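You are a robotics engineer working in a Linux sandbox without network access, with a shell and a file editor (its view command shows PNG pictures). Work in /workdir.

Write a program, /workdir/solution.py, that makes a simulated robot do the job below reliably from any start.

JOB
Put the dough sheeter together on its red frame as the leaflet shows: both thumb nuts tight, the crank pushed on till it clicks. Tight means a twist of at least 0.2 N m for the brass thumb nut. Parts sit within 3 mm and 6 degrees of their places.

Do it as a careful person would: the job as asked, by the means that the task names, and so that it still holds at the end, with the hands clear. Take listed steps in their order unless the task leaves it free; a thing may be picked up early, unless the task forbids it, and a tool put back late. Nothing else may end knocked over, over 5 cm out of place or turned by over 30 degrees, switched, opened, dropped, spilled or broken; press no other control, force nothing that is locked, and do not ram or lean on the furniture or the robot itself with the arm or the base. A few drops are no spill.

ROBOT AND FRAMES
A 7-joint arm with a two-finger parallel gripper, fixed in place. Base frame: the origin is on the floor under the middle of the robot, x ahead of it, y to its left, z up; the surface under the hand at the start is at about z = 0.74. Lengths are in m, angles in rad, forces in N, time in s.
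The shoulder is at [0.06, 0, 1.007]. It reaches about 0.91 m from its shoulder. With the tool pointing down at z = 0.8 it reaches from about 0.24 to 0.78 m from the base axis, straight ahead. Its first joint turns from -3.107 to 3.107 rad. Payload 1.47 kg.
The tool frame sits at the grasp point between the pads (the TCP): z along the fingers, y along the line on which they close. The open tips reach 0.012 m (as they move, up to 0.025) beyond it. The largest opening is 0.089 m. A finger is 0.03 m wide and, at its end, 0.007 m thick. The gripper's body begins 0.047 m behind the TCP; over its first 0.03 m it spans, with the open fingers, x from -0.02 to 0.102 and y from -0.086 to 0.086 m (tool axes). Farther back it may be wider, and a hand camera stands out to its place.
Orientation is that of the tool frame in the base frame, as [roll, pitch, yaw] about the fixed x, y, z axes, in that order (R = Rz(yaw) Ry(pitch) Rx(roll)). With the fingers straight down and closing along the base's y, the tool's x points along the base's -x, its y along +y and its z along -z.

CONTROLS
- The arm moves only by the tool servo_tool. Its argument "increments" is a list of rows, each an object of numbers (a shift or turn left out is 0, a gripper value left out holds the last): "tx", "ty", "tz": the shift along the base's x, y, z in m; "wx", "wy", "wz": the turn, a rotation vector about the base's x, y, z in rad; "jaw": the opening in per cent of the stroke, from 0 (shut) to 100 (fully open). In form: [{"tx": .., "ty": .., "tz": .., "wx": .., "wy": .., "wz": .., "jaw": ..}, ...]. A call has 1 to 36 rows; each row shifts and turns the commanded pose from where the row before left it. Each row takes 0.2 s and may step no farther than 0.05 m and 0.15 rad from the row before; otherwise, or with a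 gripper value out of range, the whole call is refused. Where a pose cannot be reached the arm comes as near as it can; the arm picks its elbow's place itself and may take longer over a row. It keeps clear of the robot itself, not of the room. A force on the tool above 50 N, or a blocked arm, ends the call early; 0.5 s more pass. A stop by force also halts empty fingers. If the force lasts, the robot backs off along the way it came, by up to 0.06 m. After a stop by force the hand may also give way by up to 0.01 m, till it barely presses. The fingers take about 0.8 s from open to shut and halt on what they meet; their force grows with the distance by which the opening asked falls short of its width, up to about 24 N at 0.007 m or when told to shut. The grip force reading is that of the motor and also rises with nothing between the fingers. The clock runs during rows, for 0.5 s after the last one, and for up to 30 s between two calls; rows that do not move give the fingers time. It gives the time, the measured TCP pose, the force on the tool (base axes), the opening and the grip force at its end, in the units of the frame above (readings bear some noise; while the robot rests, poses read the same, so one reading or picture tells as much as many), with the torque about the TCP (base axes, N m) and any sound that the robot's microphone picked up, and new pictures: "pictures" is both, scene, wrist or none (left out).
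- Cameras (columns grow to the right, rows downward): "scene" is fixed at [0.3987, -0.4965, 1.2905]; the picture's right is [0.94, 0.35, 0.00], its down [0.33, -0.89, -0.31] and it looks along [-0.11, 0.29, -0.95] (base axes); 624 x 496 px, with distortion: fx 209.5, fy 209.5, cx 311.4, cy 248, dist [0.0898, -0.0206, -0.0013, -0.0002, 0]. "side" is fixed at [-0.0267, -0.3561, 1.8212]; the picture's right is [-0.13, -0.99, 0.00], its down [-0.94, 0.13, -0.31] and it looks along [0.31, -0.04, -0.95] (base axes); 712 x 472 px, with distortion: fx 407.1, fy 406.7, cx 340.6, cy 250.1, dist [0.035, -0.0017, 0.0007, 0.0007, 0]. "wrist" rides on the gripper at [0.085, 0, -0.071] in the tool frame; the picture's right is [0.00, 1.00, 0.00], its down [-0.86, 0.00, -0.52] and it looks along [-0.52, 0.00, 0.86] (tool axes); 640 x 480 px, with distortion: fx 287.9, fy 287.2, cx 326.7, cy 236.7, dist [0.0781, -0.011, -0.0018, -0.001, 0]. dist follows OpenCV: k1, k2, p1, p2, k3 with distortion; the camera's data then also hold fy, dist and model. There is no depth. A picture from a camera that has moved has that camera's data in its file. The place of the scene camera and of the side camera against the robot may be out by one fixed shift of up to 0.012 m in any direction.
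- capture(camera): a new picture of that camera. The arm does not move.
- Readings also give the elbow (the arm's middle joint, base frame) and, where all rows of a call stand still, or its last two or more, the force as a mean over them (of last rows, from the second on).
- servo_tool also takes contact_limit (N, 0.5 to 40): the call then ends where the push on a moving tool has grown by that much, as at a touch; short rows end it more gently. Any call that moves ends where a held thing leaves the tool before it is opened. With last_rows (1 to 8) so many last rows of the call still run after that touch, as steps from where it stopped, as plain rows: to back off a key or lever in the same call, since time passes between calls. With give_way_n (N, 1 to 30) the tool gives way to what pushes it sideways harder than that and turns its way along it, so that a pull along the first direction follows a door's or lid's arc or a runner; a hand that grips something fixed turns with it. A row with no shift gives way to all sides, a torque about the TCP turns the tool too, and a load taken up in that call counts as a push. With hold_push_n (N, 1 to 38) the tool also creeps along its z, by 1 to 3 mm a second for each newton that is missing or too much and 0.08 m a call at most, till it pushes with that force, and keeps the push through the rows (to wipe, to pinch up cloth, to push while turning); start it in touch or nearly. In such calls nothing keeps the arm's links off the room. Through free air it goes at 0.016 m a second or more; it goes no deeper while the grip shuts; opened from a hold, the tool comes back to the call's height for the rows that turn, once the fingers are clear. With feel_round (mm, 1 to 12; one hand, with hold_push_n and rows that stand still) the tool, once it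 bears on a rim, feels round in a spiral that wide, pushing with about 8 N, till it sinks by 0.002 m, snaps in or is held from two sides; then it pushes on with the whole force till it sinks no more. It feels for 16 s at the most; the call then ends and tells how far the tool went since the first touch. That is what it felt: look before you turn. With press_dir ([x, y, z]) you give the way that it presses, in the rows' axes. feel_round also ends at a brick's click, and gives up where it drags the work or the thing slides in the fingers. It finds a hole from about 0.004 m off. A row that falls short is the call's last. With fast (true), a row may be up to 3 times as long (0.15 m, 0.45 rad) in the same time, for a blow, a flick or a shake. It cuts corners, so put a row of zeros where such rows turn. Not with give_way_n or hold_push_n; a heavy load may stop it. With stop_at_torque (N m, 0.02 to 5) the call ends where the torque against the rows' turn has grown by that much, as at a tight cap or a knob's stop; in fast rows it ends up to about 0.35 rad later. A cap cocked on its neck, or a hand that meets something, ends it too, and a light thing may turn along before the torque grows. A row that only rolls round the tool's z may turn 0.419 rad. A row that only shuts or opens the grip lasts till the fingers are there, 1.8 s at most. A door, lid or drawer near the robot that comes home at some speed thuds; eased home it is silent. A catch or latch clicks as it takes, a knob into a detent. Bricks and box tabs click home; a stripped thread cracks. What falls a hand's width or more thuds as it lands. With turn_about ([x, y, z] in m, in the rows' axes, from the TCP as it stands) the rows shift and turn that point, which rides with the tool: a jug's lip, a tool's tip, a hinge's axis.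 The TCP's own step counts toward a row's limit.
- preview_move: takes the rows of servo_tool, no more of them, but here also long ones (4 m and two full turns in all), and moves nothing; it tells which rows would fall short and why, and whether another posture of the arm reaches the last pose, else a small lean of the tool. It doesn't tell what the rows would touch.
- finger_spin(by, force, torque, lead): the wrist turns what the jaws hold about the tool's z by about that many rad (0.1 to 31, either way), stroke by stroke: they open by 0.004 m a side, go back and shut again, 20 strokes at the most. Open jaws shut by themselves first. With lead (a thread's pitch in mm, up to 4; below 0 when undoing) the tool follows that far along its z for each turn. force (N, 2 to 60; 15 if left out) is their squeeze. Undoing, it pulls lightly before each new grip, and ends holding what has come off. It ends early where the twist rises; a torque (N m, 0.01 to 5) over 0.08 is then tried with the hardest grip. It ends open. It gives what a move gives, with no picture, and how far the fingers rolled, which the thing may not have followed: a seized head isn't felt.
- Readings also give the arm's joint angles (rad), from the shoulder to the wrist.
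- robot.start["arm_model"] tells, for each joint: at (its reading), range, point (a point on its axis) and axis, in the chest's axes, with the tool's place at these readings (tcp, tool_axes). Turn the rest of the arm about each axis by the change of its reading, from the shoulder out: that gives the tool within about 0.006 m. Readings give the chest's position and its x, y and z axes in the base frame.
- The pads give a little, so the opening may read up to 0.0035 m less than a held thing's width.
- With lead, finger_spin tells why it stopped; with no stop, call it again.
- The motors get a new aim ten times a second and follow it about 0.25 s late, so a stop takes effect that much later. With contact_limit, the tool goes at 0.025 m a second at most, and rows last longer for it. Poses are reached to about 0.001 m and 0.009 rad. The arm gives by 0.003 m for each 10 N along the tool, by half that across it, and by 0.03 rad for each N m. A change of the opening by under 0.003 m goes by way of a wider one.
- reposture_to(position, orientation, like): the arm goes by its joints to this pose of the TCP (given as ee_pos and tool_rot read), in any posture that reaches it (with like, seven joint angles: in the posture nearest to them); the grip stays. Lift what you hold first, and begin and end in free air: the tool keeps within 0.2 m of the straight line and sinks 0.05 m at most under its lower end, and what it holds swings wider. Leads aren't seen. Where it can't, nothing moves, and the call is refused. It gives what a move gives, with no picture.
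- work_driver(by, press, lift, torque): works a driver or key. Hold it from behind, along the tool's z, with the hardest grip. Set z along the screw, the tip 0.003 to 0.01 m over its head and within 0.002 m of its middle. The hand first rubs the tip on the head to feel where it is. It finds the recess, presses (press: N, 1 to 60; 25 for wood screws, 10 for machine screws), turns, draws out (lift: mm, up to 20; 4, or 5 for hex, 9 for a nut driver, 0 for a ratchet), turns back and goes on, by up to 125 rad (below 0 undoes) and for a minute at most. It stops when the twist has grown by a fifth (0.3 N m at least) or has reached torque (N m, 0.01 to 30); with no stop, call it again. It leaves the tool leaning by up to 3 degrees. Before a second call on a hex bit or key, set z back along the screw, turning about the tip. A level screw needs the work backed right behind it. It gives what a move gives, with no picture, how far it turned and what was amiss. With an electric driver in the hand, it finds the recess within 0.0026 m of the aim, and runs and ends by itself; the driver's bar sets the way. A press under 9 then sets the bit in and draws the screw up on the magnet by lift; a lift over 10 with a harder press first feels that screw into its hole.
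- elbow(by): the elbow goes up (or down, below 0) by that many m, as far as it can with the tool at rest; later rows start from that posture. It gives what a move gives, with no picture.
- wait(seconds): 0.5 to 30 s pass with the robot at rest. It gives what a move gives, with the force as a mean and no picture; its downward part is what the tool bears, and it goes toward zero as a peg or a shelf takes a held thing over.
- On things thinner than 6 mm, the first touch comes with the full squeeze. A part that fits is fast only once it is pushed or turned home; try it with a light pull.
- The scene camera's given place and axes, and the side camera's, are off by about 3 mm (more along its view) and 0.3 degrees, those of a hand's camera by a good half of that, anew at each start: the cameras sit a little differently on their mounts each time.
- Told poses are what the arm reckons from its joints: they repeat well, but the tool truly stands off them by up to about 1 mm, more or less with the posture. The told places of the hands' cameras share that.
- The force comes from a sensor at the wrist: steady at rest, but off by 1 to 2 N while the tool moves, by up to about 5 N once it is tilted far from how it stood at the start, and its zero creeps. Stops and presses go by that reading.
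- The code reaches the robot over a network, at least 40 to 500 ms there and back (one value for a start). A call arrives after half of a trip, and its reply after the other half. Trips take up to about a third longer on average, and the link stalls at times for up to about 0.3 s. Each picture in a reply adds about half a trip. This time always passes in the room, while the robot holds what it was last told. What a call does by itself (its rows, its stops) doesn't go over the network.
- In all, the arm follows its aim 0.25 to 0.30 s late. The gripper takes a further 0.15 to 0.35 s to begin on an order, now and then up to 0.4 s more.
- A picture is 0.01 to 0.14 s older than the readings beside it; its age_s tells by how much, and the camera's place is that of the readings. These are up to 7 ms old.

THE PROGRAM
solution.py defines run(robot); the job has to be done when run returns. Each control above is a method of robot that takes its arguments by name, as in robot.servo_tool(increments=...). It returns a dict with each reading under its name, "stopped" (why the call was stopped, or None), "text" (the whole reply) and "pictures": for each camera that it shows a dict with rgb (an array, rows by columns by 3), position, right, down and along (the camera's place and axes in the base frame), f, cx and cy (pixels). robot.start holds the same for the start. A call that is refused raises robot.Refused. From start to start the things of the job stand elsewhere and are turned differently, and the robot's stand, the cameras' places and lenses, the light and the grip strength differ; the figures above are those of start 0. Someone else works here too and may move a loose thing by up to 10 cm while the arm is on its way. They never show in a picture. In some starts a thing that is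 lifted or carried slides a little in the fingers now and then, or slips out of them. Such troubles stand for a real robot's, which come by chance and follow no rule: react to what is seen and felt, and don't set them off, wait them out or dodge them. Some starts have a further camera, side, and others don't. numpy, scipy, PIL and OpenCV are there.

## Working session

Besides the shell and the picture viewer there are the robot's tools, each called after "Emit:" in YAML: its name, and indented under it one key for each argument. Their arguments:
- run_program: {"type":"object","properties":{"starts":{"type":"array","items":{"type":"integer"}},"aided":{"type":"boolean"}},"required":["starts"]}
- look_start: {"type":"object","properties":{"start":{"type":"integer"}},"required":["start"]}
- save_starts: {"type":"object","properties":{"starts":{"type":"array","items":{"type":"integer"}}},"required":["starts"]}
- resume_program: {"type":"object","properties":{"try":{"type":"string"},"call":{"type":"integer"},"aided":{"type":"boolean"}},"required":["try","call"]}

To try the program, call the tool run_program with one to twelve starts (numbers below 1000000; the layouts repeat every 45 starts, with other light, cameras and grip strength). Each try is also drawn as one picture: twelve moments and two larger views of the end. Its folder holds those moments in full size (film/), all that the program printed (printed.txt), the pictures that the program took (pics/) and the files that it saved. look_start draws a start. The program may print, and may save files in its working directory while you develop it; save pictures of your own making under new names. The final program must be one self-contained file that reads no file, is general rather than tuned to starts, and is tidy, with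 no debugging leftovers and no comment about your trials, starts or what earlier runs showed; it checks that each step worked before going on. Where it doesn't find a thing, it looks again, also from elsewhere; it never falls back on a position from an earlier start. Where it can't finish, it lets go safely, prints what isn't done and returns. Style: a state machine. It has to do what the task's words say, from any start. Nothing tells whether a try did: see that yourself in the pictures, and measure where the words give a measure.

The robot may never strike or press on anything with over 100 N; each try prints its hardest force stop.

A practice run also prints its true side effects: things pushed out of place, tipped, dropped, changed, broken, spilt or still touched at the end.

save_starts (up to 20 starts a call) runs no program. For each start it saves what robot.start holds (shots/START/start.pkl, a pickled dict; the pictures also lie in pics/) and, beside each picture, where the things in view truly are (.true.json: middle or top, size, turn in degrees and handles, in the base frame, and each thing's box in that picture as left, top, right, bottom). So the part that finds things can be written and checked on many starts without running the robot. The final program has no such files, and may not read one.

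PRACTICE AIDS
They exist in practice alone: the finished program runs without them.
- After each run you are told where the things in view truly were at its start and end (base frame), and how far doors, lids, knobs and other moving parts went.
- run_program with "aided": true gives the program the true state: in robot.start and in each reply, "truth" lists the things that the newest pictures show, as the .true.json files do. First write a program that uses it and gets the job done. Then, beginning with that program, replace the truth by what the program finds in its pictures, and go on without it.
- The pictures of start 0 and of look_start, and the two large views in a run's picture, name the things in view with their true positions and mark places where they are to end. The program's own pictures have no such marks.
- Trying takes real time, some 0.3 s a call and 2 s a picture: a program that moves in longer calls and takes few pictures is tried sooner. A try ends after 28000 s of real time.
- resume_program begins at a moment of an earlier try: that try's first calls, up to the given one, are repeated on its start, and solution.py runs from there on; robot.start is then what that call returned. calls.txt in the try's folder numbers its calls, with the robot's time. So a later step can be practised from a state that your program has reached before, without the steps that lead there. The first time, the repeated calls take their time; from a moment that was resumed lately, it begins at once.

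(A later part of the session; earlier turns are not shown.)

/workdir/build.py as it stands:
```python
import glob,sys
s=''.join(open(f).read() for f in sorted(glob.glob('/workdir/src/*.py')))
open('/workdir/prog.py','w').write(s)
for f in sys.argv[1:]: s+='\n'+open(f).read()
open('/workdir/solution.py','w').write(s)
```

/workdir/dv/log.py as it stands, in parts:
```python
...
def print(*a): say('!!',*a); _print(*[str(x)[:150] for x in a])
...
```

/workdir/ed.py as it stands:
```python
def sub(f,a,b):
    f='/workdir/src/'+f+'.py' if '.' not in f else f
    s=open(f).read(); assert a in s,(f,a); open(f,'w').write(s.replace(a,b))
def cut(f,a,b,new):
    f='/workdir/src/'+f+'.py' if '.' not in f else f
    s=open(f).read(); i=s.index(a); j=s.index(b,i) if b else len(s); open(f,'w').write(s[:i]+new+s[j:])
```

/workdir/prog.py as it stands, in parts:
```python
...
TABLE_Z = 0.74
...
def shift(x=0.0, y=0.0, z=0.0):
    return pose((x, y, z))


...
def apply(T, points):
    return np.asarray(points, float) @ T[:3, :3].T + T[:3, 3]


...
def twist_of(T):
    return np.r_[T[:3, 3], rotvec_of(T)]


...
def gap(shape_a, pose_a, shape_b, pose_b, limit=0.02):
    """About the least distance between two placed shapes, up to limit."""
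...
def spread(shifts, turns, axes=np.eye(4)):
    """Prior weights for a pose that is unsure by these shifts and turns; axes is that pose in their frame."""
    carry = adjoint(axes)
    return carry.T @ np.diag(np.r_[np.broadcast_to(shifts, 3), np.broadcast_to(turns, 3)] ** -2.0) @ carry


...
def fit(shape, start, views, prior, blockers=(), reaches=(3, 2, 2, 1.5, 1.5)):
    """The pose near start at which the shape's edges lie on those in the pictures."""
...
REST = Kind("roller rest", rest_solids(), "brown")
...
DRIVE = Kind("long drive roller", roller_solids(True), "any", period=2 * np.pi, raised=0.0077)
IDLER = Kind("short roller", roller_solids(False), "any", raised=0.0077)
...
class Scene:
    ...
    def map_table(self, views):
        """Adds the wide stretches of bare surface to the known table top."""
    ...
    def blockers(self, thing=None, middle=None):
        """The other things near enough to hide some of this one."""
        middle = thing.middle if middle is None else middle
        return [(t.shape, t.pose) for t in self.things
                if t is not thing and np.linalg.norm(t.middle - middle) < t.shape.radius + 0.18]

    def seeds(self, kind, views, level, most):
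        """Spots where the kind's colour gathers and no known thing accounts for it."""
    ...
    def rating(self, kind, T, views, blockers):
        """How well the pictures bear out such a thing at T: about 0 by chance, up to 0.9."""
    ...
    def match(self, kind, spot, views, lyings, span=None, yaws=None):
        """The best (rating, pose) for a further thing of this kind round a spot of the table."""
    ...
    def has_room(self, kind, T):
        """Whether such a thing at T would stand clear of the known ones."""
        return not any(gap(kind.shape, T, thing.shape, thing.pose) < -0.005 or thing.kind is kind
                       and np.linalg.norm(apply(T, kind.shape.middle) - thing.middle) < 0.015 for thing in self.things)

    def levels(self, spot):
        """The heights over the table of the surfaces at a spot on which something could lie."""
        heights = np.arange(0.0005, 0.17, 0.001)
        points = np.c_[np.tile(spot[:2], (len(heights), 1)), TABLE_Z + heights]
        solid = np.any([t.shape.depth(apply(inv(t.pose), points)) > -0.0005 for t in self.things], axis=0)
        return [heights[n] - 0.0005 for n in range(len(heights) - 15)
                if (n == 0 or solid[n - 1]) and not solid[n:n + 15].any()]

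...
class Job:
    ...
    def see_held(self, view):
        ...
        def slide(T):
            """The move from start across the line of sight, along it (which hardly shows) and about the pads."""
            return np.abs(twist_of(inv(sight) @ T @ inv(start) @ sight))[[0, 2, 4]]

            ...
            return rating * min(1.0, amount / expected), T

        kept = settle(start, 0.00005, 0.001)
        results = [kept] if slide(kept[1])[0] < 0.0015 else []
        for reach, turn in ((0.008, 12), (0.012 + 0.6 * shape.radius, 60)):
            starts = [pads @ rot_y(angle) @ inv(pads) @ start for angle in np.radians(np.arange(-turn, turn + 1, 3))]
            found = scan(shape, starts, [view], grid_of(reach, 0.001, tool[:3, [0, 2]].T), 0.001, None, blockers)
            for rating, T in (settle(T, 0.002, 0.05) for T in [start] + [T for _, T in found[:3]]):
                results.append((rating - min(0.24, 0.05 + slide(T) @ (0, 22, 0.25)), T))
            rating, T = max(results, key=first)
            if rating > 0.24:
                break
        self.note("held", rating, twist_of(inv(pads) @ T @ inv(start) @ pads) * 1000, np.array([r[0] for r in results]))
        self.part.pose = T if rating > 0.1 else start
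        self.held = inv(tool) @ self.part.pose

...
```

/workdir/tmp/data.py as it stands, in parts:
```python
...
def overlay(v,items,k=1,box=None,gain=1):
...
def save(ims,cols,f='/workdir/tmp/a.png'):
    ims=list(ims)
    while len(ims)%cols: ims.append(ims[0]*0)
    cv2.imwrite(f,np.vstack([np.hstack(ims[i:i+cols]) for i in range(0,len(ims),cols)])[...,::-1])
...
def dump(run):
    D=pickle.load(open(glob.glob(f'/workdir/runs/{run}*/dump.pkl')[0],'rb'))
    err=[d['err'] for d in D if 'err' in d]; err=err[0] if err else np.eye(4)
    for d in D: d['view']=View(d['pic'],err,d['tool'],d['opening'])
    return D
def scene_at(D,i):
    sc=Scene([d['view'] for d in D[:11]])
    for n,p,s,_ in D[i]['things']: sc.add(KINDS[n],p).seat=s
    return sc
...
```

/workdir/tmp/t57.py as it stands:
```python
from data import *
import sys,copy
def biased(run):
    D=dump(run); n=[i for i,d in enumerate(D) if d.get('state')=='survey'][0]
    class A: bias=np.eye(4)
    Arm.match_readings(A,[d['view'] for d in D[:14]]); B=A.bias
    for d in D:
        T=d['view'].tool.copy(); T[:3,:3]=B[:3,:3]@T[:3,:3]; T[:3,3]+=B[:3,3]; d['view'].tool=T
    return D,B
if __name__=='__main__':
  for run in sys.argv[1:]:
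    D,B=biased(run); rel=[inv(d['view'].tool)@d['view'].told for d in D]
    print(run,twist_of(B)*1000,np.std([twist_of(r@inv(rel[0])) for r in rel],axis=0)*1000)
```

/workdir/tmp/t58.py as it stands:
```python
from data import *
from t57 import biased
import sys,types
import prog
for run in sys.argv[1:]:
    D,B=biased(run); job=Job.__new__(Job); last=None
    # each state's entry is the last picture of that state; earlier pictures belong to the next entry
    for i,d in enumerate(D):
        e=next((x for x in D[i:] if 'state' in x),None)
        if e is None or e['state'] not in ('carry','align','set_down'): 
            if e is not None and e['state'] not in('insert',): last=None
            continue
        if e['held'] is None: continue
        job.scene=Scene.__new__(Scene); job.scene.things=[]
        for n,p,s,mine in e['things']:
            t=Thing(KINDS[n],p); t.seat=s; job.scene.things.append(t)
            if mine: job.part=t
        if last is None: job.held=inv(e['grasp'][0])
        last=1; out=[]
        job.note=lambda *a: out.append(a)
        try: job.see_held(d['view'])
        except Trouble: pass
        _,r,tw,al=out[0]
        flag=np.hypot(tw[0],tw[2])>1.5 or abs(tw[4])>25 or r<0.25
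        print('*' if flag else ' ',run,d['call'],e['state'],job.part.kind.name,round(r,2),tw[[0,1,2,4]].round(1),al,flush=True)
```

```bash
cd /workdir/tmp && (OMP_NUM_THREADS=1 timeout 550 python3 dry.py 0 1 2 6 > o1.txt 2>&1 & OMP_NUM_THREADS=1 timeout 550 python3 dry.py 7 9 10 11 > o2.txt 2>&1; wait); cat o1.txt o2.txt | cut -c1-400
```

```text
0 18 cru3.3/0/0 whi1.5/0/0 whi1.9/0/0 lon1.7/10/10 blu0.7/10/10 blu2.0/10/10 sho0.1/0/0 whi2.4/20/20 whi2.5/0/0 fee0.8/0/0 fee1.0/0/0 top2.5/10/10 thu0.2/10/10 thu0.4/10/10 cra4.8/40/50 !the sheeter is put together short 0 47s
1 18 cru4.8/0/0 whi1.5/0/0 whi3.6/0/0 lon1.2/0/12 blu1.0/10/10 blu1.9/10/10 sho0.3/0/0 whi2.4/20/20 whi2.4/20/20 fee0.8/0/0 fee1.0/0/0 top1.2/0/0 thu0.0/0/0 thu2.2/20/20 cra5.7/30/60 !the sheeter is put together short 0 37s
2 18 cru4.6/0/0 whi1.6/0/0 whi3.3/0/0 lon2.2/20/20 blu0.7/10/10 blu1.5/10/10 sho0.2/0/0 whi2.4/20/20 whi2.4/20/20 fee0.8/0/0 fee1.0/0/0 top0.3/0/0 thu0.0/0/0 thu0.4/10/10 cra*5.5/10/10 cra5.3/40/50 !the sheeter is put together short 0 42s
6 18 cru2.7/0/0 whi1.8/0/0 whi3.3/10/10 lon0.7/0/12 blu0.8/10/10 blu0.8/10/10 sho0.0/0/0 whi2.4/20/20 whi2.5/20/20 fee0.9/0/0 fee1.0/0/0 top0.1/0/0 thu0.0/0/0 thu3.1/30/30 cra*9.6/10/10 cra9.4/40/50 !the sheeter is put together short 0 52s
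7 18 cru3.9/0/0 whi2.3/10/10 whi3.8/30/30 lon1.0/0/12 blu0.7/10/10 blu0.9/10/10 sho0.1/0/0 whi2.4/20/20 whi2.5/20/20 fee1.0/0/0 fee1.1/0/0 top0.3/0/0 thu0.2/10/10 thu1.0/10/10 cra10.9/50/40 !the sheeter is put together short 0 53s
9 18 cru3.7/0/0 whi2.1/10/10 whi3.4/10/10 lon0.7/0/12 blu0.7/10/10 blu1.6/20/20 sho0.1/0/0 whi2.4/20/20 whi2.4/20/20 fee0.8/0/0 fee1.0/0/0 top0.2/0/0 thu0.0/0/0 thu0.4/10/10 cra*6.0/10/10 cra5.8/40/50 !the sheeter is put together short 0 43s
10 18 cru3.1/0/0 whi1.5/0/0 whi2.8/0/0 lon0.8/0/12 blu0.8/10/10 blu0.9/10/10 sho0.5/10/10 whi2.5/0/0 whi2.6/0/0 fee0.8/0/0 fee1.1/0/0 top3.5/20/20 thu0.0/0/0 thu2.1/10/10 cra5.4/30/60 !the sheeter is put together short 1 41s
11 18 cru4.0/0/0 whi1.8/0/0 whi3.4/20/20 lon0.7/0/12 blu0.8/10/10 blu0.8/0/0 sho1.0/10/16 whi2.4/20/20 whi2.4/20/20 fee0.9/0/0 fee1.0/0/0 top0.2/0/0 thu0.2/10/10 thu0.4/10/10 cra*9.1/10/10 cra8.9/40/50 !the sheeter is put together short 0 54s
```

```bash
cd /workdir && python3 - <<'E'
from ed import *
sub('h_job','slide(T) @ (0, 22, 0.25)','slide(T) @ (0, 0.5 / shape.radius, 0.25)')
E
python3 build.py dv/log.py && cd tmp && (OMP_NUM_THREADS=1 python3 t58.py 033_start4 020_start4 > o1.txt 2>&1 &
OMP_NUM_THREADS=1 python3 t58.py 033_start6 023_start6 > o2.txt 2>&1; wait); cat o1.txt o2.txt | grep -v '^  ' | grep -v carry
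```

```text
* 033_start4 62 align white block 0.48 [ -0.    0.2   1.1 -85.8] [0.31 0.48 0.47 0.47 0.45]
* 033_start4 93 align long drive roller 0.5 [ 0.6 -0.1 -1.5  0.5] [0.49 0.5  0.5  0.46 0.39]
* 033_start4 183 align feed table 0.43 [-0.7  0.2  3.9 38. ] [0.23 0.43 0.41 0.21]
* 033_start4 184 align feed table 0.49 [-0.9  0.1  5.4 34.8] [-0.01  0.02  0.49  0.49  0.35]
* 033_start4 299 align crank 0.36 [ -0.7  -0.    3.5 -49.8] [0.07 0.08 0.33 0.36 0.35]
* 020_start4 153 align white block 0.4 [ -0.1  -0.2   0.2 114.9] [0.23 0.4  0.39 0.37 0.36]
* 020_start4 180 align feed table 0.59 [-0.2 -0.2  3.6 18. ] [0.4  0.35 0.59 0.52 0.36]
* 020_start4 188 align feed table 0.54 [ 0.2  0.1  3.2 20.4] [0.32 0.21 0.54 0.46 0.2 ]
```

Emit:
run_program:
  starts: [4,7,10,2,5,11]

```text
start 4: the program ran to its end; ended at 453 s after 148 calls; force stops 0; side effects: none; picture: runs/034_start4/film.png
truly, at the start (base frame, m): 
truly, at the end (base frame, m): 
long drive roller, carry: stopped in row 9: the held thing left the tool; the commanded pose is now the measured one
the long drive roller is nowhere to be seen
not done: 1 x long drive roller, 2 x blue block, 1 x short roller, 2 x white block, 2 x feed table, 1 x top bridge, 2 x thumb nut, 1 x crank
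left: [('long drive roller', 1), ('blue block', 2)]

start 7: the program ran to its end; ended at 1306 s after 278 calls; force stops 0; side effects: none; picture: runs/034_start7/film.png
truly, at the start (base frame, m): sheeter frame middle [0.538, -0.022, 0.81], turned -12.0 degrees; crumb tray middle [0.345, -0.19, 0.749], turned 89.0 degrees; long drive roller middle [0.522, 0.223, 0.763], turned 4.0 degrees; short roller middle [0.593, 0.238, 0.763], turned 4.0 degrees; white bearing block middle [0.294, -0.066, 0.75], turned 146.0 degrees; white bearing block middle [0.426, -0.349, 0.75], turned -112.0 degrees; blue gap block middle [0.345, -0.456, 0.756], turned -57.0 degrees; feed table middle [0.344, 0.083, 0.781], turned -67.0 degrees; white bearing block middle [0.361, -0.1, 0.75], turned -110.0 degrees; white bearing block middle [0.351, -0.387, 0.75], turned -59.0 degrees; blue gap block middle [0.414, -0.2, 0.756], turned 70.0 degrees; feed table middle [0.345, 0.314, 0.781], turned -62.0 degrees; top bridge middle [0.554, -0.307, 0.755], turned 49.0 degrees; brass thumb nut middle [0.592, -0.531, 0.748], turned 137.0 degrees; brass thumb nut middle [0.298, -0.37, 0.748], turned -164.0 degrees; crank middle [0.329, -0.319, 0.771], turned -165.0 degrees
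truly, at the end (base frame, m): sheeter frame middle [0.538, -0.022, 0.81], turned -12.0 degrees; crumb tray middle [0.538, -0.022, 0.761], turned 168.0 degrees; long drive roller middle [0.528, -0.02, 0.804], turned -102.0 degrees; short roller middle [0.539, -0.022, 0.835], turned -102.0 degrees; white bearing block middle [0.46, -0.005, 0.794], turned 168.0 degrees; white bearing block middle [0.46, -0.005, 0.845], turned -13.0 degrees; blue gap block middle [0.46, -0.005, 0.82], turned 168.0 degrees; feed table middle [0.549, 0.027, 0.793], turned -12.0 degrees; white bearing block middle [0.617, -0.039, 0.794], turned -12.0 degrees; white bearing block middle [0.616, -0.039, 0.845], turned -13.0 degrees; blue gap block middle [0.616, -0.04, 0.82], turned 168.0 degrees; feed table middle [0.527, -0.07, 0.793], turned -12.0 degrees; top bridge middle [0.538, -0.021, 0.871], turned -12.0 degrees; brass thumb nut middle [0.465, 0.017, 0.872], turned 92.0 degrees; brass thumb nut middle [0.611, -0.062, 0.872], turned 171.0 degrees; crank middle [0.412, 0.006, 0.783], turned 76.0 degrees
the sheeter is put together
left: [('crank', 0)]

start 10: the program ran to its end; ended at 1017 s after 274 calls; force stops 0; side effects: none; picture: runs/034_start10/film.png
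truly, at the start (base frame, m): sheeter frame middle [0.674, -0.016, 0.81], turned 95.0 degrees; crumb tray middle [0.419, -0.258, 0.749], turned 79.0 degrees; long drive roller middle [0.623, 0.312, 0.763], turned -11.0 degrees; short roller middle [0.696, 0.309, 0.763], turned -11.0 degrees; white bearing block middle [0.518, -0.442, 0.75], turned -107.0 degrees; white bearing block middle [0.562, -0.187, 0.75], turned -79.0 degrees; blue gap block middle [0.456, -0.046, 0.756], turned -116.0 degrees; feed table middle [0.481, 0.223, 0.781], turned -141.0 degrees; white bearing block middle [0.501, -0.165, 0.75], turned 13.0 degrees; white bearing block middle [0.646, -0.342, 0.75], turned -107.0 degrees; blue gap block middle [0.521, -0.033, 0.756], turned 87.0 degrees; feed table middle [0.53, 0.415, 0.781], turned -91.0 degrees; top bridge middle [0.706, -0.455, 0.755], turned 157.0 degrees; brass thumb nut middle [0.561, -0.247, 0.748], turned 55.0 degrees; brass thumb nut middle [0.537, 0.016, 0.748], turned 6.0 degrees; crank middle [0.503, -0.343, 0.771], turned 89.0 degrees
truly, at the end (base frame, m): sheeter frame middle [0.674, -0.016, 0.81], turned 95.0 degrees; crumb tray middle [0.675, -0.017, 0.761], turned 95.0 degrees; long drive roller middle [0.672, -0.006, 0.804], turned -175.0 degrees; short roller middle [0.674, -0.016, 0.835], turned -174.0 degrees; white bearing block middle [0.681, -0.096, 0.794], turned -85.0 degrees; white bearing block middle [0.682, -0.096, 0.845], turned -85.0 degrees; blue gap block middle [0.666, 0.063, 0.82], turned -84.0 degrees; feed table middle [0.723, -0.011, 0.793], turned -85.0 degrees; white bearing block middle [0.666, 0.064, 0.794], turned 95.0 degrees; white bearing block middle [0.666, 0.064, 0.845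], turned -84.0 degrees; blue gap block middle [0.682, -0.096, 0.82], turned 95.0 degrees; feed table middle [0.624, -0.021, 0.793], turned -85.0 degrees; top bridge middle [0.673, -0.016, 0.871], turned 96.0 degrees; brass thumb nut middle [0.689, 0.066, 0.872], turned 80.0 degrees; brass thumb nut middle [0.543, 0.057, 0.748], turned -18.0 degrees; crank middle [0.503, -0.343, 0.771], turned 89.0 degrees
white block, approach: it is not where it was
thumb nut, carry: it left the fingers
thumb nut, choose: the hand finds no way to take it
thumb nut, choose: the hand finds no way to take it
thumb nut, choose: the hand finds no way to take it
thumb nut, choose: the hand finds no way to take it
thumb nut, choose: the hand finds no way to take it
left: [('thumb nut', 1), ('crank', 1)]

start 2: the program ran to its end; ended at 1243 s after 303 calls; force stops 0; side effects: none; picture: runs/034_start2/film.png
truly, at the start (base frame, m): sheeter frame middle [0.487, -0.024, 0.81], turned -84.0 degrees; crumb tray middle [0.308, -0.214, 0.749], turned 150.0 degrees; long drive roller middle [0.523, 0.228, 0.763], turned -31.0 degrees; short roller middle [0.59, 0.2, 0.763], turned -31.0 degrees; white bearing block middle [0.638, -0.232, 0.75], turned -102.0 degrees; white bearing block middle [0.48, -0.289, 0.75], turned -93.0 degrees; blue gap block middle [0.31, -0.086, 0.756], turned -166.0 degrees; feed table middle [0.355, 0.203, 0.781], turned -75.0 degrees; white bearing block middle [0.482, -0.197, 0.75], turned -66.0 degrees; white bearing block middle [0.482, -0.414, 0.75], turned -101.0 degrees; blue gap block middle [0.288, -0.456, 0.756], turned -32.0 degrees; feed table middle [0.505, 0.447, 0.781], turned -37.0 degrees; top bridge middle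 [0.655, -0.344, 0.755], turned 170.0 degrees; brass thumb nut middle [0.697, -0.233, 0.748], turned -1.0 degrees; brass thumb nut middle [0.399, -0.182, 0.748], turned -21.0 degrees; crank middle [0.632, 0.023, 0.771], turned 67.0 degrees
truly, at the end (base frame, m): sheeter frame middle [0.487, -0.024, 0.81], turned -84.0 degrees; crumb tray middle [0.487, -0.024, 0.761], turned 96.0 degrees; long drive roller middle [0.488, -0.034, 0.804], turned 5.0 degrees; short roller middle [0.488, -0.024, 0.835], turned -174.0 degrees; white bearing block middle [0.495, -0.104, 0.794], turned -84.0 degrees; white bearing block middle [0.479, 0.056, 0.845], turned -84.0 degrees; blue gap block middle [0.479, 0.056, 0.82], turned -84.0 degrees; feed table middle [0.438, -0.029, 0.793], turned -85.0 degrees; white bearing block middle [0.479, 0.056, 0.794], turned -84.0 degrees; white bearing block middle [0.495, -0.104, 0.845], turned -85.0 degrees; blue gap block middle [0.495, -0.104, 0.82], turned 96.0 degrees; feed table middle [0.537, -0.02, 0.793], turned -84.0 degrees; top bridge middle [0.487, -0.023, 0.871], turned 96.0 degrees; brass thumb nut middle [0.502, 0.058, 0.872], turned 12.0 degrees; brass thumb nut middle [0.472, -0.106, 0.872], turned -50.0 degrees; crank middle [0.499, -0.153, 0.783], turned 8.0 degrees
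crumb tray, approach: it is not where it was
white block, approach: it is not where it was
the sheeter is put together
left: [('crank', 0)]

start 5: the program ran to its end; ended at 1559 s after 300 calls; force stops 0; side effects: none; picture: runs/034_start5/film.png
truly, at the start (base frame, m): 
truly, at the end (base frame, m): sheeter frame middle [0.507, 0.03, 0.81], turned -7.0 degrees; crumb tray middle [0.507, 0.031, 0.761], turned 173.0 degrees; long drive roller middle [0.497, 0.032, 0.804], turned -97.0 degrees; short roller middle [0.508, 0.031, 0.835], turned -97.0 degrees; white bearing block middle [0.587, 0.02, 0.794], turned -7.0 degrees; white bearing block middle [0.428, 0.041, 0.845], turned -7.0 degrees; blue gap block middle [0.428, 0.041, 0.82], turned 173.0 degrees; feed table middle [0.513, 0.081, 0.793], turned -7.0 degrees; white bearing block middle [0.428, 0.041, 0.794], turned 173.0 degrees; white bearing block middle [0.587, 0.021, 0.845], turned -7.0 degrees; blue gap block middle [0.587, 0.021, 0.82], turned 173.0 degrees; feed table middle [0.501, -0.019, 0.793], turned 173.0 degrees; top bridge middle [0.507, 0.031, 0.871], turned -7.0 degrees; brass thumb nut middle [0.583, -0.002, 0.872], turned 161.0 degrees; brass thumb nut middle [0.43, 0.063, 0.872], turned -96.0 degrees; crank middle [0.379, 0.047, 0.783], turned 82.0 degrees
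crumb tray, approach: it is not where it was
thumb nut, tighten: it does not get tight
the sheeter is put together
left: [('crank', 0)]

start 11: the program ran to its end; ended at 950 s after 322 calls; force stops 0; side effects: none; picture: runs/034_start11/film.png
truly, at the start (base frame, m): sheeter frame middle [0.588, 0.03, 0.81], turned 176.0 degrees; crumb tray middle [0.385, 0.102, 0.749], turned 89.0 degrees; long drive roller middle [0.617, 0.394, 0.763], turned -16.0 degrees; short roller middle [0.689, 0.385, 0.763], turned -16.0 degrees; white bearing block middle [0.705, 0.191, 0.75], turned 23.0 degrees; white bearing block middle [0.56, -0.107, 0.75], turned -78.0 degrees; blue gap block middle [0.62, -0.107, 0.756], turned 96.0 degrees; feed table middle [0.492, 0.229, 0.781], turned -18.0 degrees; white bearing block middle [0.797, -0.175, 0.75], turned -59.0 degrees; white bearing block middle [0.59, -0.252, 0.75], turned -91.0 degrees; blue gap block middle [0.413, -0.065, 0.756], turned -92.0 degrees; feed table middle [0.462, 0.367, 0.781], turned -108.0 degrees; top bridge middle [0.674, -0.233, 0.755], turned -87.0 degrees; brass thumb nut middle [0.43, -0.132, 0.748], turned 91.0 degrees; brass thumb nut middle [0.508, -0.103, 0.748], turned -39.0 degrees; crank middle [0.439, -0.272, 0.771], turned 120.0 degrees
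truly, at the end (base frame, m): sheeter frame middle [0.588, 0.03, 0.81], turned 176.0 degrees; crumb tray middle [0.589, 0.03, 0.761], turned 176.0 degrees; long drive roller middle [0.577, 0.03, 0.804], turned -94.0 degrees; short roller middle [0.588, 0.03, 0.835], turned -94.0 degrees; white bearing block middle [0.668, 0.023, 0.794], turned 176.0 degrees; white bearing block middle [0.508, 0.036, 0.845], turned -4.0 degrees; blue gap block middle [0.508, 0.036, 0.82], turned 176.0 degrees; feed table middle [0.592, 0.081, 0.793], turned -4.0 degrees; white bearing block middle [0.508, 0.036, 0.794], turned -5.0 degrees; white bearing block middle [0.668, 0.024, 0.845], turned -5.0 degrees; blue gap block middle [0.668, 0.024, 0.82], turned -4.0 degrees; feed table middle [0.584, -0.02, 0.793], turned -4.0 degrees; top bridge middle [0.588, 0.03, 0.871], turned -4.0 degrees; brass thumb nut middle [0.544, -0.16, 0.748], turned -139.0 degrees; brass thumb nut middle [0.508, -0.103, 0.748], turned -39.0 degrees; crank middle [0.439, -0.272, 0.771], turned 120.0 degrees
crumb tray, check: it does not sit in its seat
crumb tray, check: it does not sit in its seat
crumb tray, approach: it lies otherwise than it seemed
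crumb tray, choose: the hand finds no way to take it
white block, carry: stopped in row 9: the held thing left the tool; the commanded pose is now the measured one
thumb nut, grasp: the fingers did not close on the part
thumb nut, approach: it is not where it was
thumb nut, carry: stopped in row 12: the held thing left the tool; the commanded pose is now the measured one
thumb nut, grasp: stopped in row 7: the held thing left the tool; the commanded pose is now the measured one
thumb nut, choose: the hand finds no way to take it
left: [('thumb nut', 2), ('crank', 1)]
```

```bash
cd /workdir; python3 lg.py 034_start4; python3 lg.py 034_start10 | tail -8 | cut -c1-1500; python3 lg.py 034_start11 | cut -c1-1200; python3 lg.py 034_start5 | tail -5 | cut -c1-700
```

```text
##### 034_start4
 cam [0.74 -0.21 -1.13 -3.4 1.51 -0.32] frame54 leafl49 tin25 topbr61 crumb57 blueb50 blueb47 thumb70 thumb66 s
  sides [inf 8.57]
 plan 3.3 g1.3 p1.4/0 p0.7/0 crumb tray: L0.5 H0.43 H0.49 H0.42 lower[-1.0,0.2,0.3] C0.64/0.63,1.3mm,69
 plan 1.7 g0.4 p0.0/0 p1.3/0 white block: L0.53 H0.4 H0.36 H0.5 lower[0.9,-0.1,0.2] C0.43/0.44,1.5mm,11
 plan 2.8 g1.3 p0.4/20 p1.1/20 white block: L0.54 H0.55 H0.46 H0.49 lower[-0.1,-0.1,0.7] C0.45/0.45,3.1mm,14 C0.44/0.44,0.4mm,15
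 plan 0.7 g0.0 p0.1/0 p0.7/12 long drive roller: L0.46 H0.51 !! long drive roller, carry: stopped in row 9: the held thing left the tool == recover long drive roller == find long drive roller == find long drive roller == find long drive roller == find long drive roller == find long drive roller == find long drive roller !! the long drive roller is nowhere to be seen == finish long drive roller !! not done: 1 x long drive roller, 2 x blue block, 1 x short roller, 2 x white block, 2 x feed table, 1 x top !! left: [(long drive roller, 1), (blue block, 2)]
 plan 3.5 g2.0 p0.7/20 p0.8/20 top bridge: L0.46 H0.61 H0.48 H0.55 lower[-0.3,-0.1,0.3] C0.57/0.58,0.5mm,9
 plan 0.0 g0.0 p0.0/0 p0.0/0 thumb nut: L0.58 H0.48 H0.49 H0.47 lower[-0.1,-0.6,6.5] spun[-0.3,-0.2,4.4] spun[0.4,-0.2,3.1] spun[0.7,0.1,2.6] C0.55/0.57,1.1mm,40
 plan 2.5 g0.0 p2.5/0 p0.0/0 thumb nut: L0.57 thumb nut: L0.43 thumb nut: L0.59 !! thumb nut, carry: it left the fingers == recover thumb nut == find thumb nut
 !! thumb nut, choose: the hand finds no way to take it == recover thumb nut == find thumb nut
 !! thumb nut, choose: the hand finds no way to take it == recover thumb nut == find thumb nut
 !! thumb nut, choose: the hand finds no way to take it == recover thumb nut == find thumb nut
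 !! thumb nut, choose: the hand finds no way to take it == recover thumb nut == find thumb nut
 !! thumb nut, choose: the hand finds no way to take it !! left: [(thumb nut, 1), (crank, 1)]
##### 034_start11
 cam [1.13 -1. 1.11 -1.78 4.71 1.45] frame55 leafl44 tin27 topbr60 crumb54 blueb50 blueb44 thumb61 thumb60 shor
  sides [8.35 inf]
 plan 4.0 g1.3 p2.1/0 p0.7/0 crumb tray: L0.6 H0.49 H0.36 H0.44 lower[0.3,-0.5,3.6] felt[0.4,-1.1,2.2] felt[-3.3,-1.6,1.4] C0.49/0.5,2.6mm,32 C0.46/0.5,2.9mm,69 !! crumb tray, check: it does not sit in its seat == recover crumb tray
 plan 3.2 g1.3 p1.3/4 p0.7/0 crumb tray: L0.52 H0.42 H0.43 H0.4 lower[-0.3,-0.3,5.5] felt[2.4,0.0,2.1] felt[1.4,-0.9,2.4] C0.44/0.51,6.3mm,99 C0.43/0.56,2.7mm,103 !! crumb tray, check: it does not sit in its seat == recover crumb tray
 plan 3.4 g0.0 p1.5/6 p1.9/0 crumb tray: L0.5 !! crumb tray, approach: it lies otherwise than it seemed == recover crumb tray
 !! crumb tray, choose: the hand finds no way to take it == recover crumb tray == find crumb tray
 plan 2.9 g1.3 p0.9/0 p0.7/0 crumb tray: L0.52 H0.46 H0.42 H0.43 lower[-0.1,0.4,1.5] C0.62/0.62,0.9mm,14
 plan 1.8 g0.4 p0.2/0 p1.3/0 white block: L0.56 H0.5 H0.31 H0.52 lower[-0.8,-0.2,0.5] C0.43/0.39,3.6mm,4
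 plan 3.4 g1.3 p0.4/20 p1.7/20 white block: L0.5 H0.52 H0.49 H0.54 lower[0.2,0.1,0.0] C0.3/0.45,4.6mm,50 C0.39/0.39,0.4mm,12
 plan 0.7 g0.0 p0.0/0 p0.7/12 long drive roller: L0.42 H0.44 H0.57 H0.51 lower[0.0,0.2,0.4] C0.46/0.46,0.4mm,23
 plan 0.8 g0.4 p0.1/10 p0.3/10 blue block: L0.58 H0.5 H0.5 H0.55 lower[-0.4,0.2,-0.3] C0.5/0.5,0.6mm,19
 plan 0.8 g0.6 p0.0/0 p0.2/0 blue block: L0.57 H0.45 H0.57 H0.55 lower[0.5,0.6,0.4] C0.46/0.45,0.8mm,25
 plan 1.2 g0.2 p0.4/10 p0.5/15 short roller: L0.26 H0.47 H0.55 H0.61 lower[0.7,0.7,0.7] C0.53/0.52,0.6mm,5
 plan 2.4 g1.3 p0.4/20 p0.8/20 white block: L0.55 H0.47 H0.47 H0.43 lower[0.2,-0.1,0.1] C0.54/0.53,0.3mm,9
 plan 2.4 g1.3 p0.4/20 p0.8/20 white block: L0.55 H0.49 !! white block, carry: stopped in row 9: the held thing left the tool == recover white block == find white block
 plan 2.4 g1.3 p0.4/20 p0.8/20 white block: L0.55 H0.53 H0.46 H0.46 lower[-0.0,-0.0,-0.3] C0.5/0.49,0.5mm,33
 plan 0.9 g0.1 p0.7/0 p0.1/0 feed table: L0.57 H0.58 H0.61 H0.65 leant[0.0,-0.2,3.0] lower[0.1,0.0,0.4] C0.59/0.59,0.5mm,5
 plan 1.0 g0.1 p0.8/0 p0.2/0 feed table: L0.6 H0.55 H0.52 H0.55 leant[0.1,0.0,2.2] lower[-0.5,-0.2,0.3] C0.53/0.54,1.9mm,22
 plan 1.0 g0.1 p0.8/0 p0.2/0
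 plan 0.2 g0.0 p0.2/0 p0.0/0 top bridge: L0.51 H0.52 H0.53 H0.43 lower[-0.1,-0.3,0.7] C0.53/0.53,0.9mm,7
 plan 0.2 g0.0 p0.1/10 p0.1/10 thumb nut: L0.55 thumb nut: L0.54 !! thumb nut, grasp: the fingers did not close on the part == recover thumb nut
 plan 0.2 g0.0 p0.1/10 p0.1/10 thumb nut: L-0.32 !! thumb nut, approach: it is not where it was == recover thumb nut == find thumb nut
 plan 0.2 g0.0 p0.1/10 p0.1/10 thumb nut: L0.56 thumb nut: L0.54 thumb nut: L0.55 H0.47 !! thumb nut, carry: stopped in row 12: the held thing left the tool == recover thumb nut == find thumb nut
 plan 0.5 g0.0 p0.5/0 p0.0/0 thumb nut: L0.34 !! thumb nut, grasp: stopped in row 7: the held thing left the tool == recover thumb nut == find thumb nut
 !! thumb nut, choose: the hand finds no way to take it !! left: [(thumb nut, 2), (crank, 1)]
 plan 0.2 g0.0 p0.2/0 p0.0/0 top bridge: L0.52 H0.56 H0.45 H0.4 lower[0.1,-0.5,0.4] C0.53/0.53,1.0mm,4
 plan 0.3 g0.0 p0.2/10 p0.1/10 thumb nut: L0.55 H0.52 H0.41 H0.39 lower[0.8,0.4,5.8] spun[0.6,0.5,5.5] spun[-0.7,0.2,2.5] spun[-0.4,0.7,2.0] spun[-0.3,0.3,0.4] spun[-0.2,2.4,-2.7] spun[-0.0,0.7,1.1] !! thumb nut, tighten: it does not get tight == recover thumb nut spun[-0.1,0.3,5.1] spun[-0.1,0.1,4.6] C0.53/0.59,1.7mm,49
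 plan 1.3 g0.0 p1.0/10 p0.3/10 thumb nut: L0.57 H0.48 H0.52 H0.52 lower[-0.5,-0.1,15.2] felt[0.5,-0.3,6.0] felt[0.5,-0.3,6.0] spun[0.4,0.7,3.0] spun[0.9,0.7,-0.5] spun[0.4,0.1,-1.2] C0.44/0.42,1.3mm,67
 plan 12.0 g0.0 p4.5/50 p7.6/40 crank: L0.51 H0.45 H0.52 #294heard: snap lower[0.5,-0.3,-2.5]
 plan 12.0 g0.0 p4.4/50 p7.6/40 == finish crank !! the sheeter is put together !! left: [(crank, 0)]
```

View /workdir/runs/034_start4/film.png

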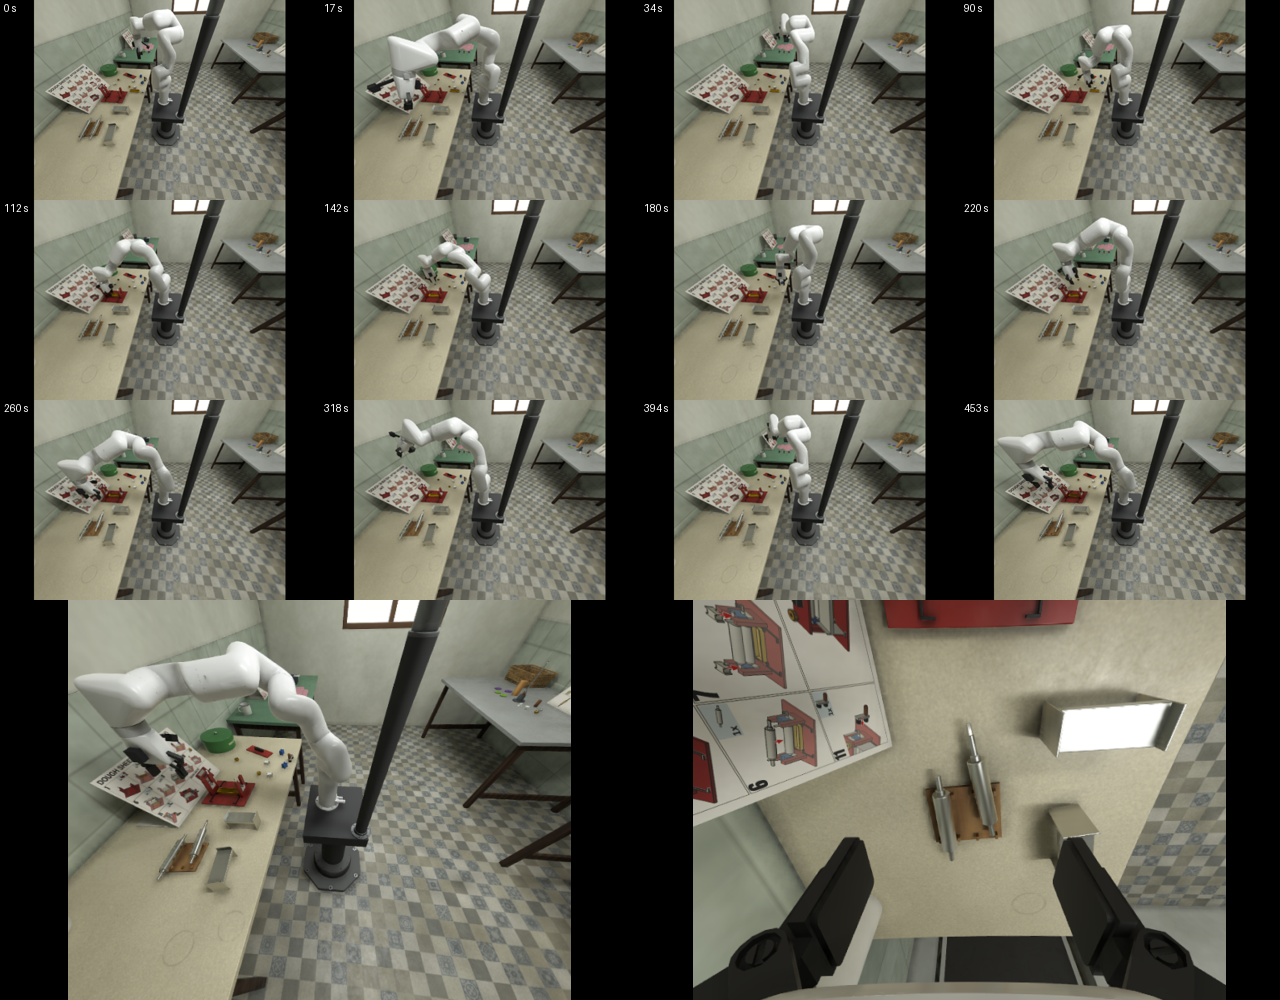

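```bash
cd /workdir && python3 lg.py 034_start4 78-150 | grep -v "^ #" | cut -c1-200; python3 lg.py 034_start4 76-84 | cut -c1-200; ls runs/034_start4/v_* | tail -48 | xargs -n1 basename | tr '\n' ' '; cat m.py
```

```text
##### 034_start4
 check [0.44 0.44] [-0.06 0.27 0.3 -5.84 11.83 6.16] 233.3
== tick_off white block cpu92 MB497
== choose white block cpu92 MB497
 plan 0.7 grasp 0.0 pick 0.1 tilt 0 open 46 place 0.7 tilt 12
== approach long drive roller cpu93 MB497
 look 0.46 [-0.15 0.26 -0.01 -0.01 0.3 1.13]
 plan 0.7 grasp 0.0 pick 0.1 tilt 0 open 46 place 0.7 tilt 12
== grasp long drive roller cpu94 MB497
== carry long drive roller cpu94 MB497
 held 0.51 [0.07 -0.01 0.06 -0.56 0.53 1.86] [0.51 0.45 0.45 0.37 0.43]
!! long drive roller, carry: stopped in row 9: the held thing left the tool
== recover long drive roller cpu94 MB497
== find long drive roller cpu94 MB497
 fallen 0.24 [0.28 -0.12 0.76 -0. 0. 1.35]
== find long drive roller cpu117 MB497
 fallen -0.06 [0.44 0.4 0.76 0. 0. -1.42]
== find long drive roller cpu127 MB497
 fallen 0.25 [0.85 0.19 0.76 -0. 0. -3.14]
== find long drive roller cpu152 MB497
 fallen -0.09 [0.44 0.39 0.76 -0. -0. -1.38]
== find long drive roller cpu161 MB497
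 fallen 0.18 [0.85 0.2 0.75 -0. 0. 3.08]
== find long drive roller cpu181 MB497
!! the long drive roller is nowhere to be seen
== finish long drive roller cpu181 MB497
!! not done: 1 x long drive roller, 2 x blue block, 1 x short roller, 2 x white block, 2 x feed table, 1 x top bridge, 2 x thumb nut, 1 x crank
!! left: [(long drive roller, 1), (blue block, 2)]

##### 034_start4
 #76 t212.0 servo1 [516.7 -47.2 930. ] F [-0.2 0.6 -0.6] M [-0.05 -0.03 0. ] w35.6  PIC 
 frame 0.49 337.4 [-0.11 0.02 -0.07 0.07 -0.11 0.1 ]
 check [0.45 0.45] [0.15 -1.56 2.62 -12.27 -4.66 5.59] 50.62
 #77 t215.7 servo6 [516.7 -22.1 971. ] F [-0.2 0.1 -0.2] M [-0.01 -0.03 0.01] w88.7  PIC 
 #78 t219.8 servo17 [516.7 -22.7 968.4] F [-0.2 0.3 -0.1] M [-0.05 -0.02 0.01] w88.7 q357 [0.24 0.01 -0. ] el 1.3 PIC 
 #79 t223.9 servo17 [515.6 -22. 970.6] F [-0.2 0. 0. ] M [0.01 -0.03 0. ] w88.7  PIC 
 check [0.44 0.44] [-0.06 0.27 0.3 -5.84 11.83 6.16] 233.3
== tick_off white block cpu92 MB497
== choose white block cpu92 MB497
 plan 0.7 grasp 0.0 pick 0.1 tilt 0 open 46 place 0.7 tilt 12
== approach long drive roller cpu93 MB497
 #80 t233.2 servo13 [593. 337.8 835.3] F [0.2 0.4 0.1] M [-0.05 0.02 0. ] w46.1  
 #81 t234.2 servo2 [592.7 338.6 835.1] F [-0.3 -0.1 -0.5] M [0.02 -0.05 0.01] w46.1  PIC 
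 look 0.46 [-0.15 0.26 -0.01 -0.01 0.3 1.13]
 plan 0.7 grasp 0.0 pick 0.1 tilt 0 open 46 place 0.7 tilt 12
== grasp long drive roller cpu94 MB497
 #82 t236.2 servo1 [593.4 338.5 816.4] F [0. 0. 0.4] M [0.01 -0.01 0. ] w46.1  
 #83 t238.4 servo8 {cl: 8} [592. 339. 776.2] F [-0.1 0.2 -0.2] M [-0.02 -0.02 0. ] w46.1  
 #84 t239.6 servo1 [592.2 339. 776.4] F [0. 0. 0.2] M [0.01 -0.06 0. ] w29.5  
v_025_survey.jpg v_026_survey.jpg v_029_survey.jpg v_031_approach.jpg v_035_carry.jpg v_039_align.jpg v_046_check.jpg v_048_approach.jpg v_052_carry.jpg v_054_align.jpg v_061_check.jpg v_063_approach.jpg v_067_carry.jpg v_069_align.jpg v_079_check.jpg v_081_approach.jpg v_085_carry.jpg v_089_find.jpg v_090_find.jpg v_091_find.jpg v_094_find.jpg v_096_find.jpg v_098_find.jpg v_100_find.jpg v_102_find.jpg v_104_find.jpg v_106_find.jpg v_108_find.jpg v_110_find.jpg v_112_find.jpg v_114_find.jpg v_116_find.jpg v_117_find.jpg v_118_find.jpg v_121_find.jpg v_123_find.jpg v_125_find.jpg v_127_find.jpg v_129_find.jpg v_131_find.jpg v_133_find.jpg v_135_find.jpg v_137_find.jpg v_139_find.jpg v_141_find.jpg v_143_find.jpg v_144_find.jpg v_147_find.jpg import sys,cv2,numpy as np,glob
# m.py run cols [crop=x0,y0,x1,y1] [k=scale] names...
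run=sys.argv[1]; cols=int(sys.argv[2]); crop=None; k=1; ims=[]
for a in sys.argv[3:]:
    if a.startswith('crop='): crop=list(map(int,a[5:].split(','))); continue
    if a.startswith('k='): k=float(a[2:]); continue
    if a.startswith('run='): run=a[4:]; continue
    fs=sorted(glob.glob(f'/workdir/runs/{run}*/'+(f'v_{a}*.jpg' if a[0]!='p' else f'pics/{a[1:]}*wrist.png')))
    for f in fs:
        im=cv2.imread(f)
        if crop: im=im[crop[1]:crop[3],crop[0]:crop[2]]
        im=cv2.resize(im,None,fx=k,fy=k,interpolation=cv2.INTER_CUBIC if k>1 else cv2.INTER_AREA)
        if crop or a[0]=='p': cv2.putText(im,f.split('/')[-1][:9],(5,20),0,0.6,(0,255,255),2)
        ims.append(im)
while len(ims)%cols: ims.append(ims[0]*0)
cv2.imwrite('/workdir/tmp/a.png',np.vstack([np.hstack(ims[i:i+cols]) for i in range(0,len(ims),cols)]))
```

```bash
cd /workdir && python3 lg.py 034_start4 85-88 | cut -c1-250; python3 m.py 034_start4 2 085 089 090 091
```

```text
##### 034_start4
 #85 t241.7 servo7 [592.2 338.2 816.7] F [0. 0.2 -3.5] M [-0.03 0. 0. ] w29.5  PIC 
== carry long drive roller cpu94 MB497
 held 0.51 [0.07 -0.01 0.06 -0.56 0.53 1.86] [0.51 0.45 0.45 0.37 0.43]
 #86 t244.5 servo17 [624.4 179. 829.1] F [1.7 -1.4 -0.2] M [0.13 0.21 -0.02] w0.0 q357 [0.15 -0.22 -0.5 ] el 1.23 PIC stopped in row 9: the held thing left the tool
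!! long drive roller, carry: stopped in row 9: the held thing left the tool
== recover long drive roller cpu94 MB497
 #87 t246.0 servo1 [623.5 182.1 829.7] F [-0.1 0. 0. ] M [0.02 -0.02 0. ] w38.0 q357 [0.15 -0.21 -0.5 ] el 1.23 
 #88 t248.0 servo7 [623. 182.1 929.1] F [0.1 0. -0.9] M [-0.02 0.02 0. ] w38.0  
== find long drive roller cpu94 MB497
```

View /workdir/tmp/a.png

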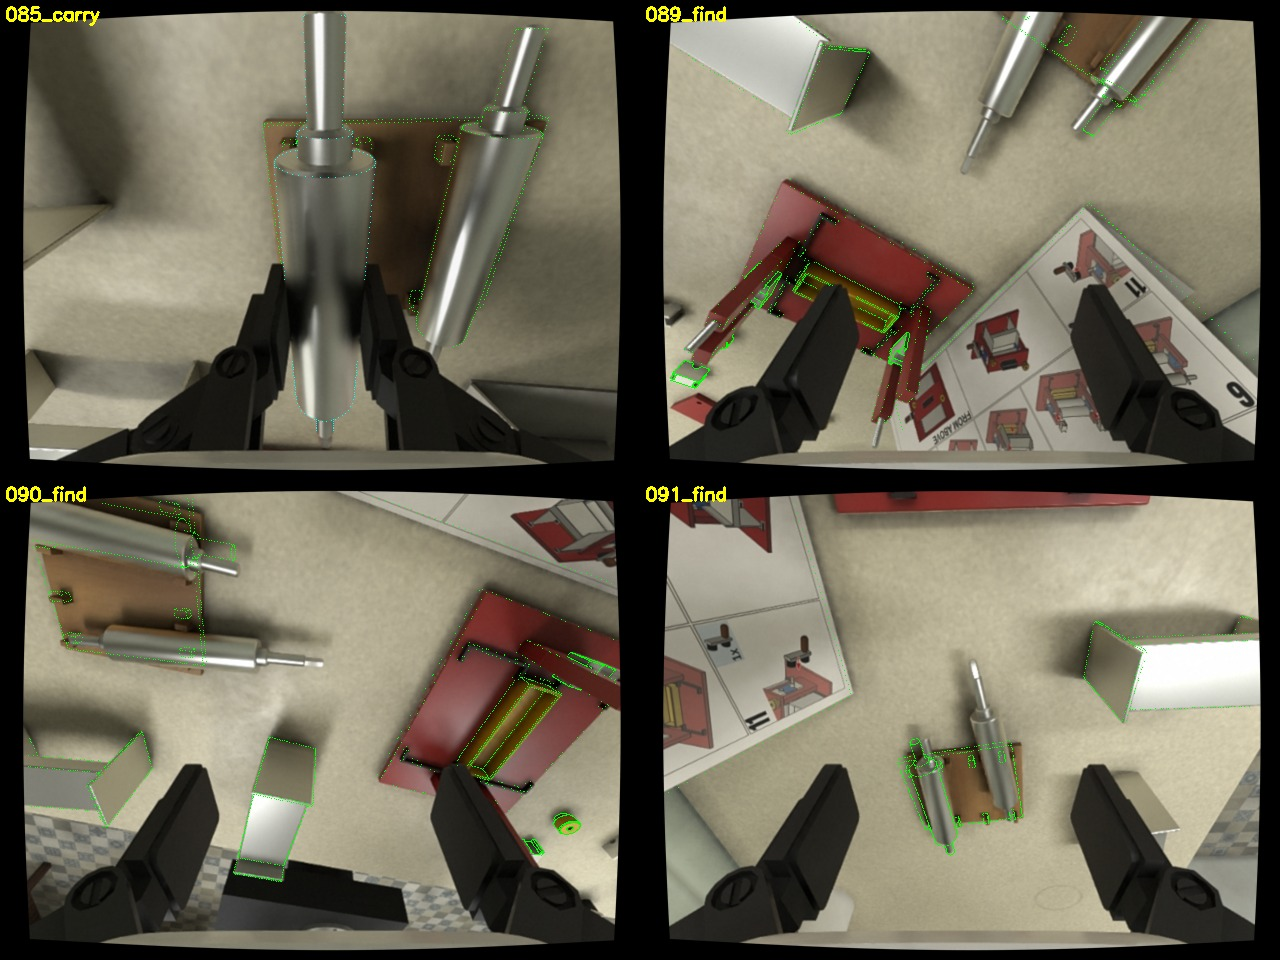

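```bash
cd /workdir/tmp && cat > t59.py <<'E'
from data import *
import sys,time
D=dump('034_start4'); by={d['call']:i for i,d in enumerate(D)}
i=by[91]; sc=scene_at(D,i); views=[D[by[c]]['view'] for c in (89,90,91)]; sc.map_table(views)
kind=DRIVE
level = TABLE_Z + min(kind.shape.high - kind.shape.low) / 2
for lift in (0,0.012): print(sc.seeds(kind,views,level+lift,5))
spot=np.array([0.60,0.29])
print(sc.levels(spot),[ (t.kind.name,t.middle) for t in sc.things if t.kind in (REST,IDLER)])
for z in (0,0.0077,0.012):
    t=time.time(); r,T=sc.match(kind,spot,views,[shift(z=z)@kind.tumbled[0]]); b=sc.blockers(middle=apply(T,kind.shape.middle))
    L=fit(kind.shape, T, views, spread(0.005, 0.2), b, (5, 4, 3, 3, 2, 2, 1.5, 1.5))
    print(z,r,twist_of(T),sc.has_room(kind,T),sc.rating(kind,L,views,b),twist_of(L),sc.has_room(kind,L),[(t.kind.name,round(gap(kind.shape,L,t.shape,t.pose),4)) for t in sc.things if t.kind in (REST,IDLER)],time.time()-t)
save([overlay(v,[(kind.shape,L)]) for v in views],3)
E
OMP_NUM_THREADS=1 python3 t59.py
```

```text
[[ 0.47  0.39]
 [ 0.57 -0.08]
 [ 0.6   0.25]
 [ 0.88  0.23]
 [ 0.76  0.07]]
[[ 0.31 -0.07]
 [ 0.58 -0.07]
 [ 0.49  0.38]
 [ 0.61  0.25]
 [ 0.86  0.21]]
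[np.float64(0.008)] [('short roller', array([0.66, 0.35, 0.76])), ('roller rest', array([0.63, 0.35, 0.75]))]
0 0.3382462208908706 [ 0.59  0.29  0.76  0.    0.   -1.37] False 0.5029901046658036 [ 0.59  0.29  0.76 -0.06  0.07 -1.37] False [('short roller', 0.02), ('roller rest', np.float64(-0.0088))] 1.4859585762023926
0.0077 0.5081521669630263 [ 0.59  0.28  0.76 -0.   -0.   -1.37] False 0.5070151427342725 [ 0.59  0.28  0.76 -0.01  0.01 -1.37] False [('short roller', 0.02), ('roller rest', np.float64(-0.0076))] 1.2192997932434082
0.012 0.39800819977415147 [ 0.59  0.28  0.77  0.    0.   -1.37] True 0.5085053222882764 [ 0.59  0.28  0.76  0.03 -0.02 -1.37] False [('short roller', 0.02), ('roller rest', np.float64(-0.0076))] 1.2695038318634033
```

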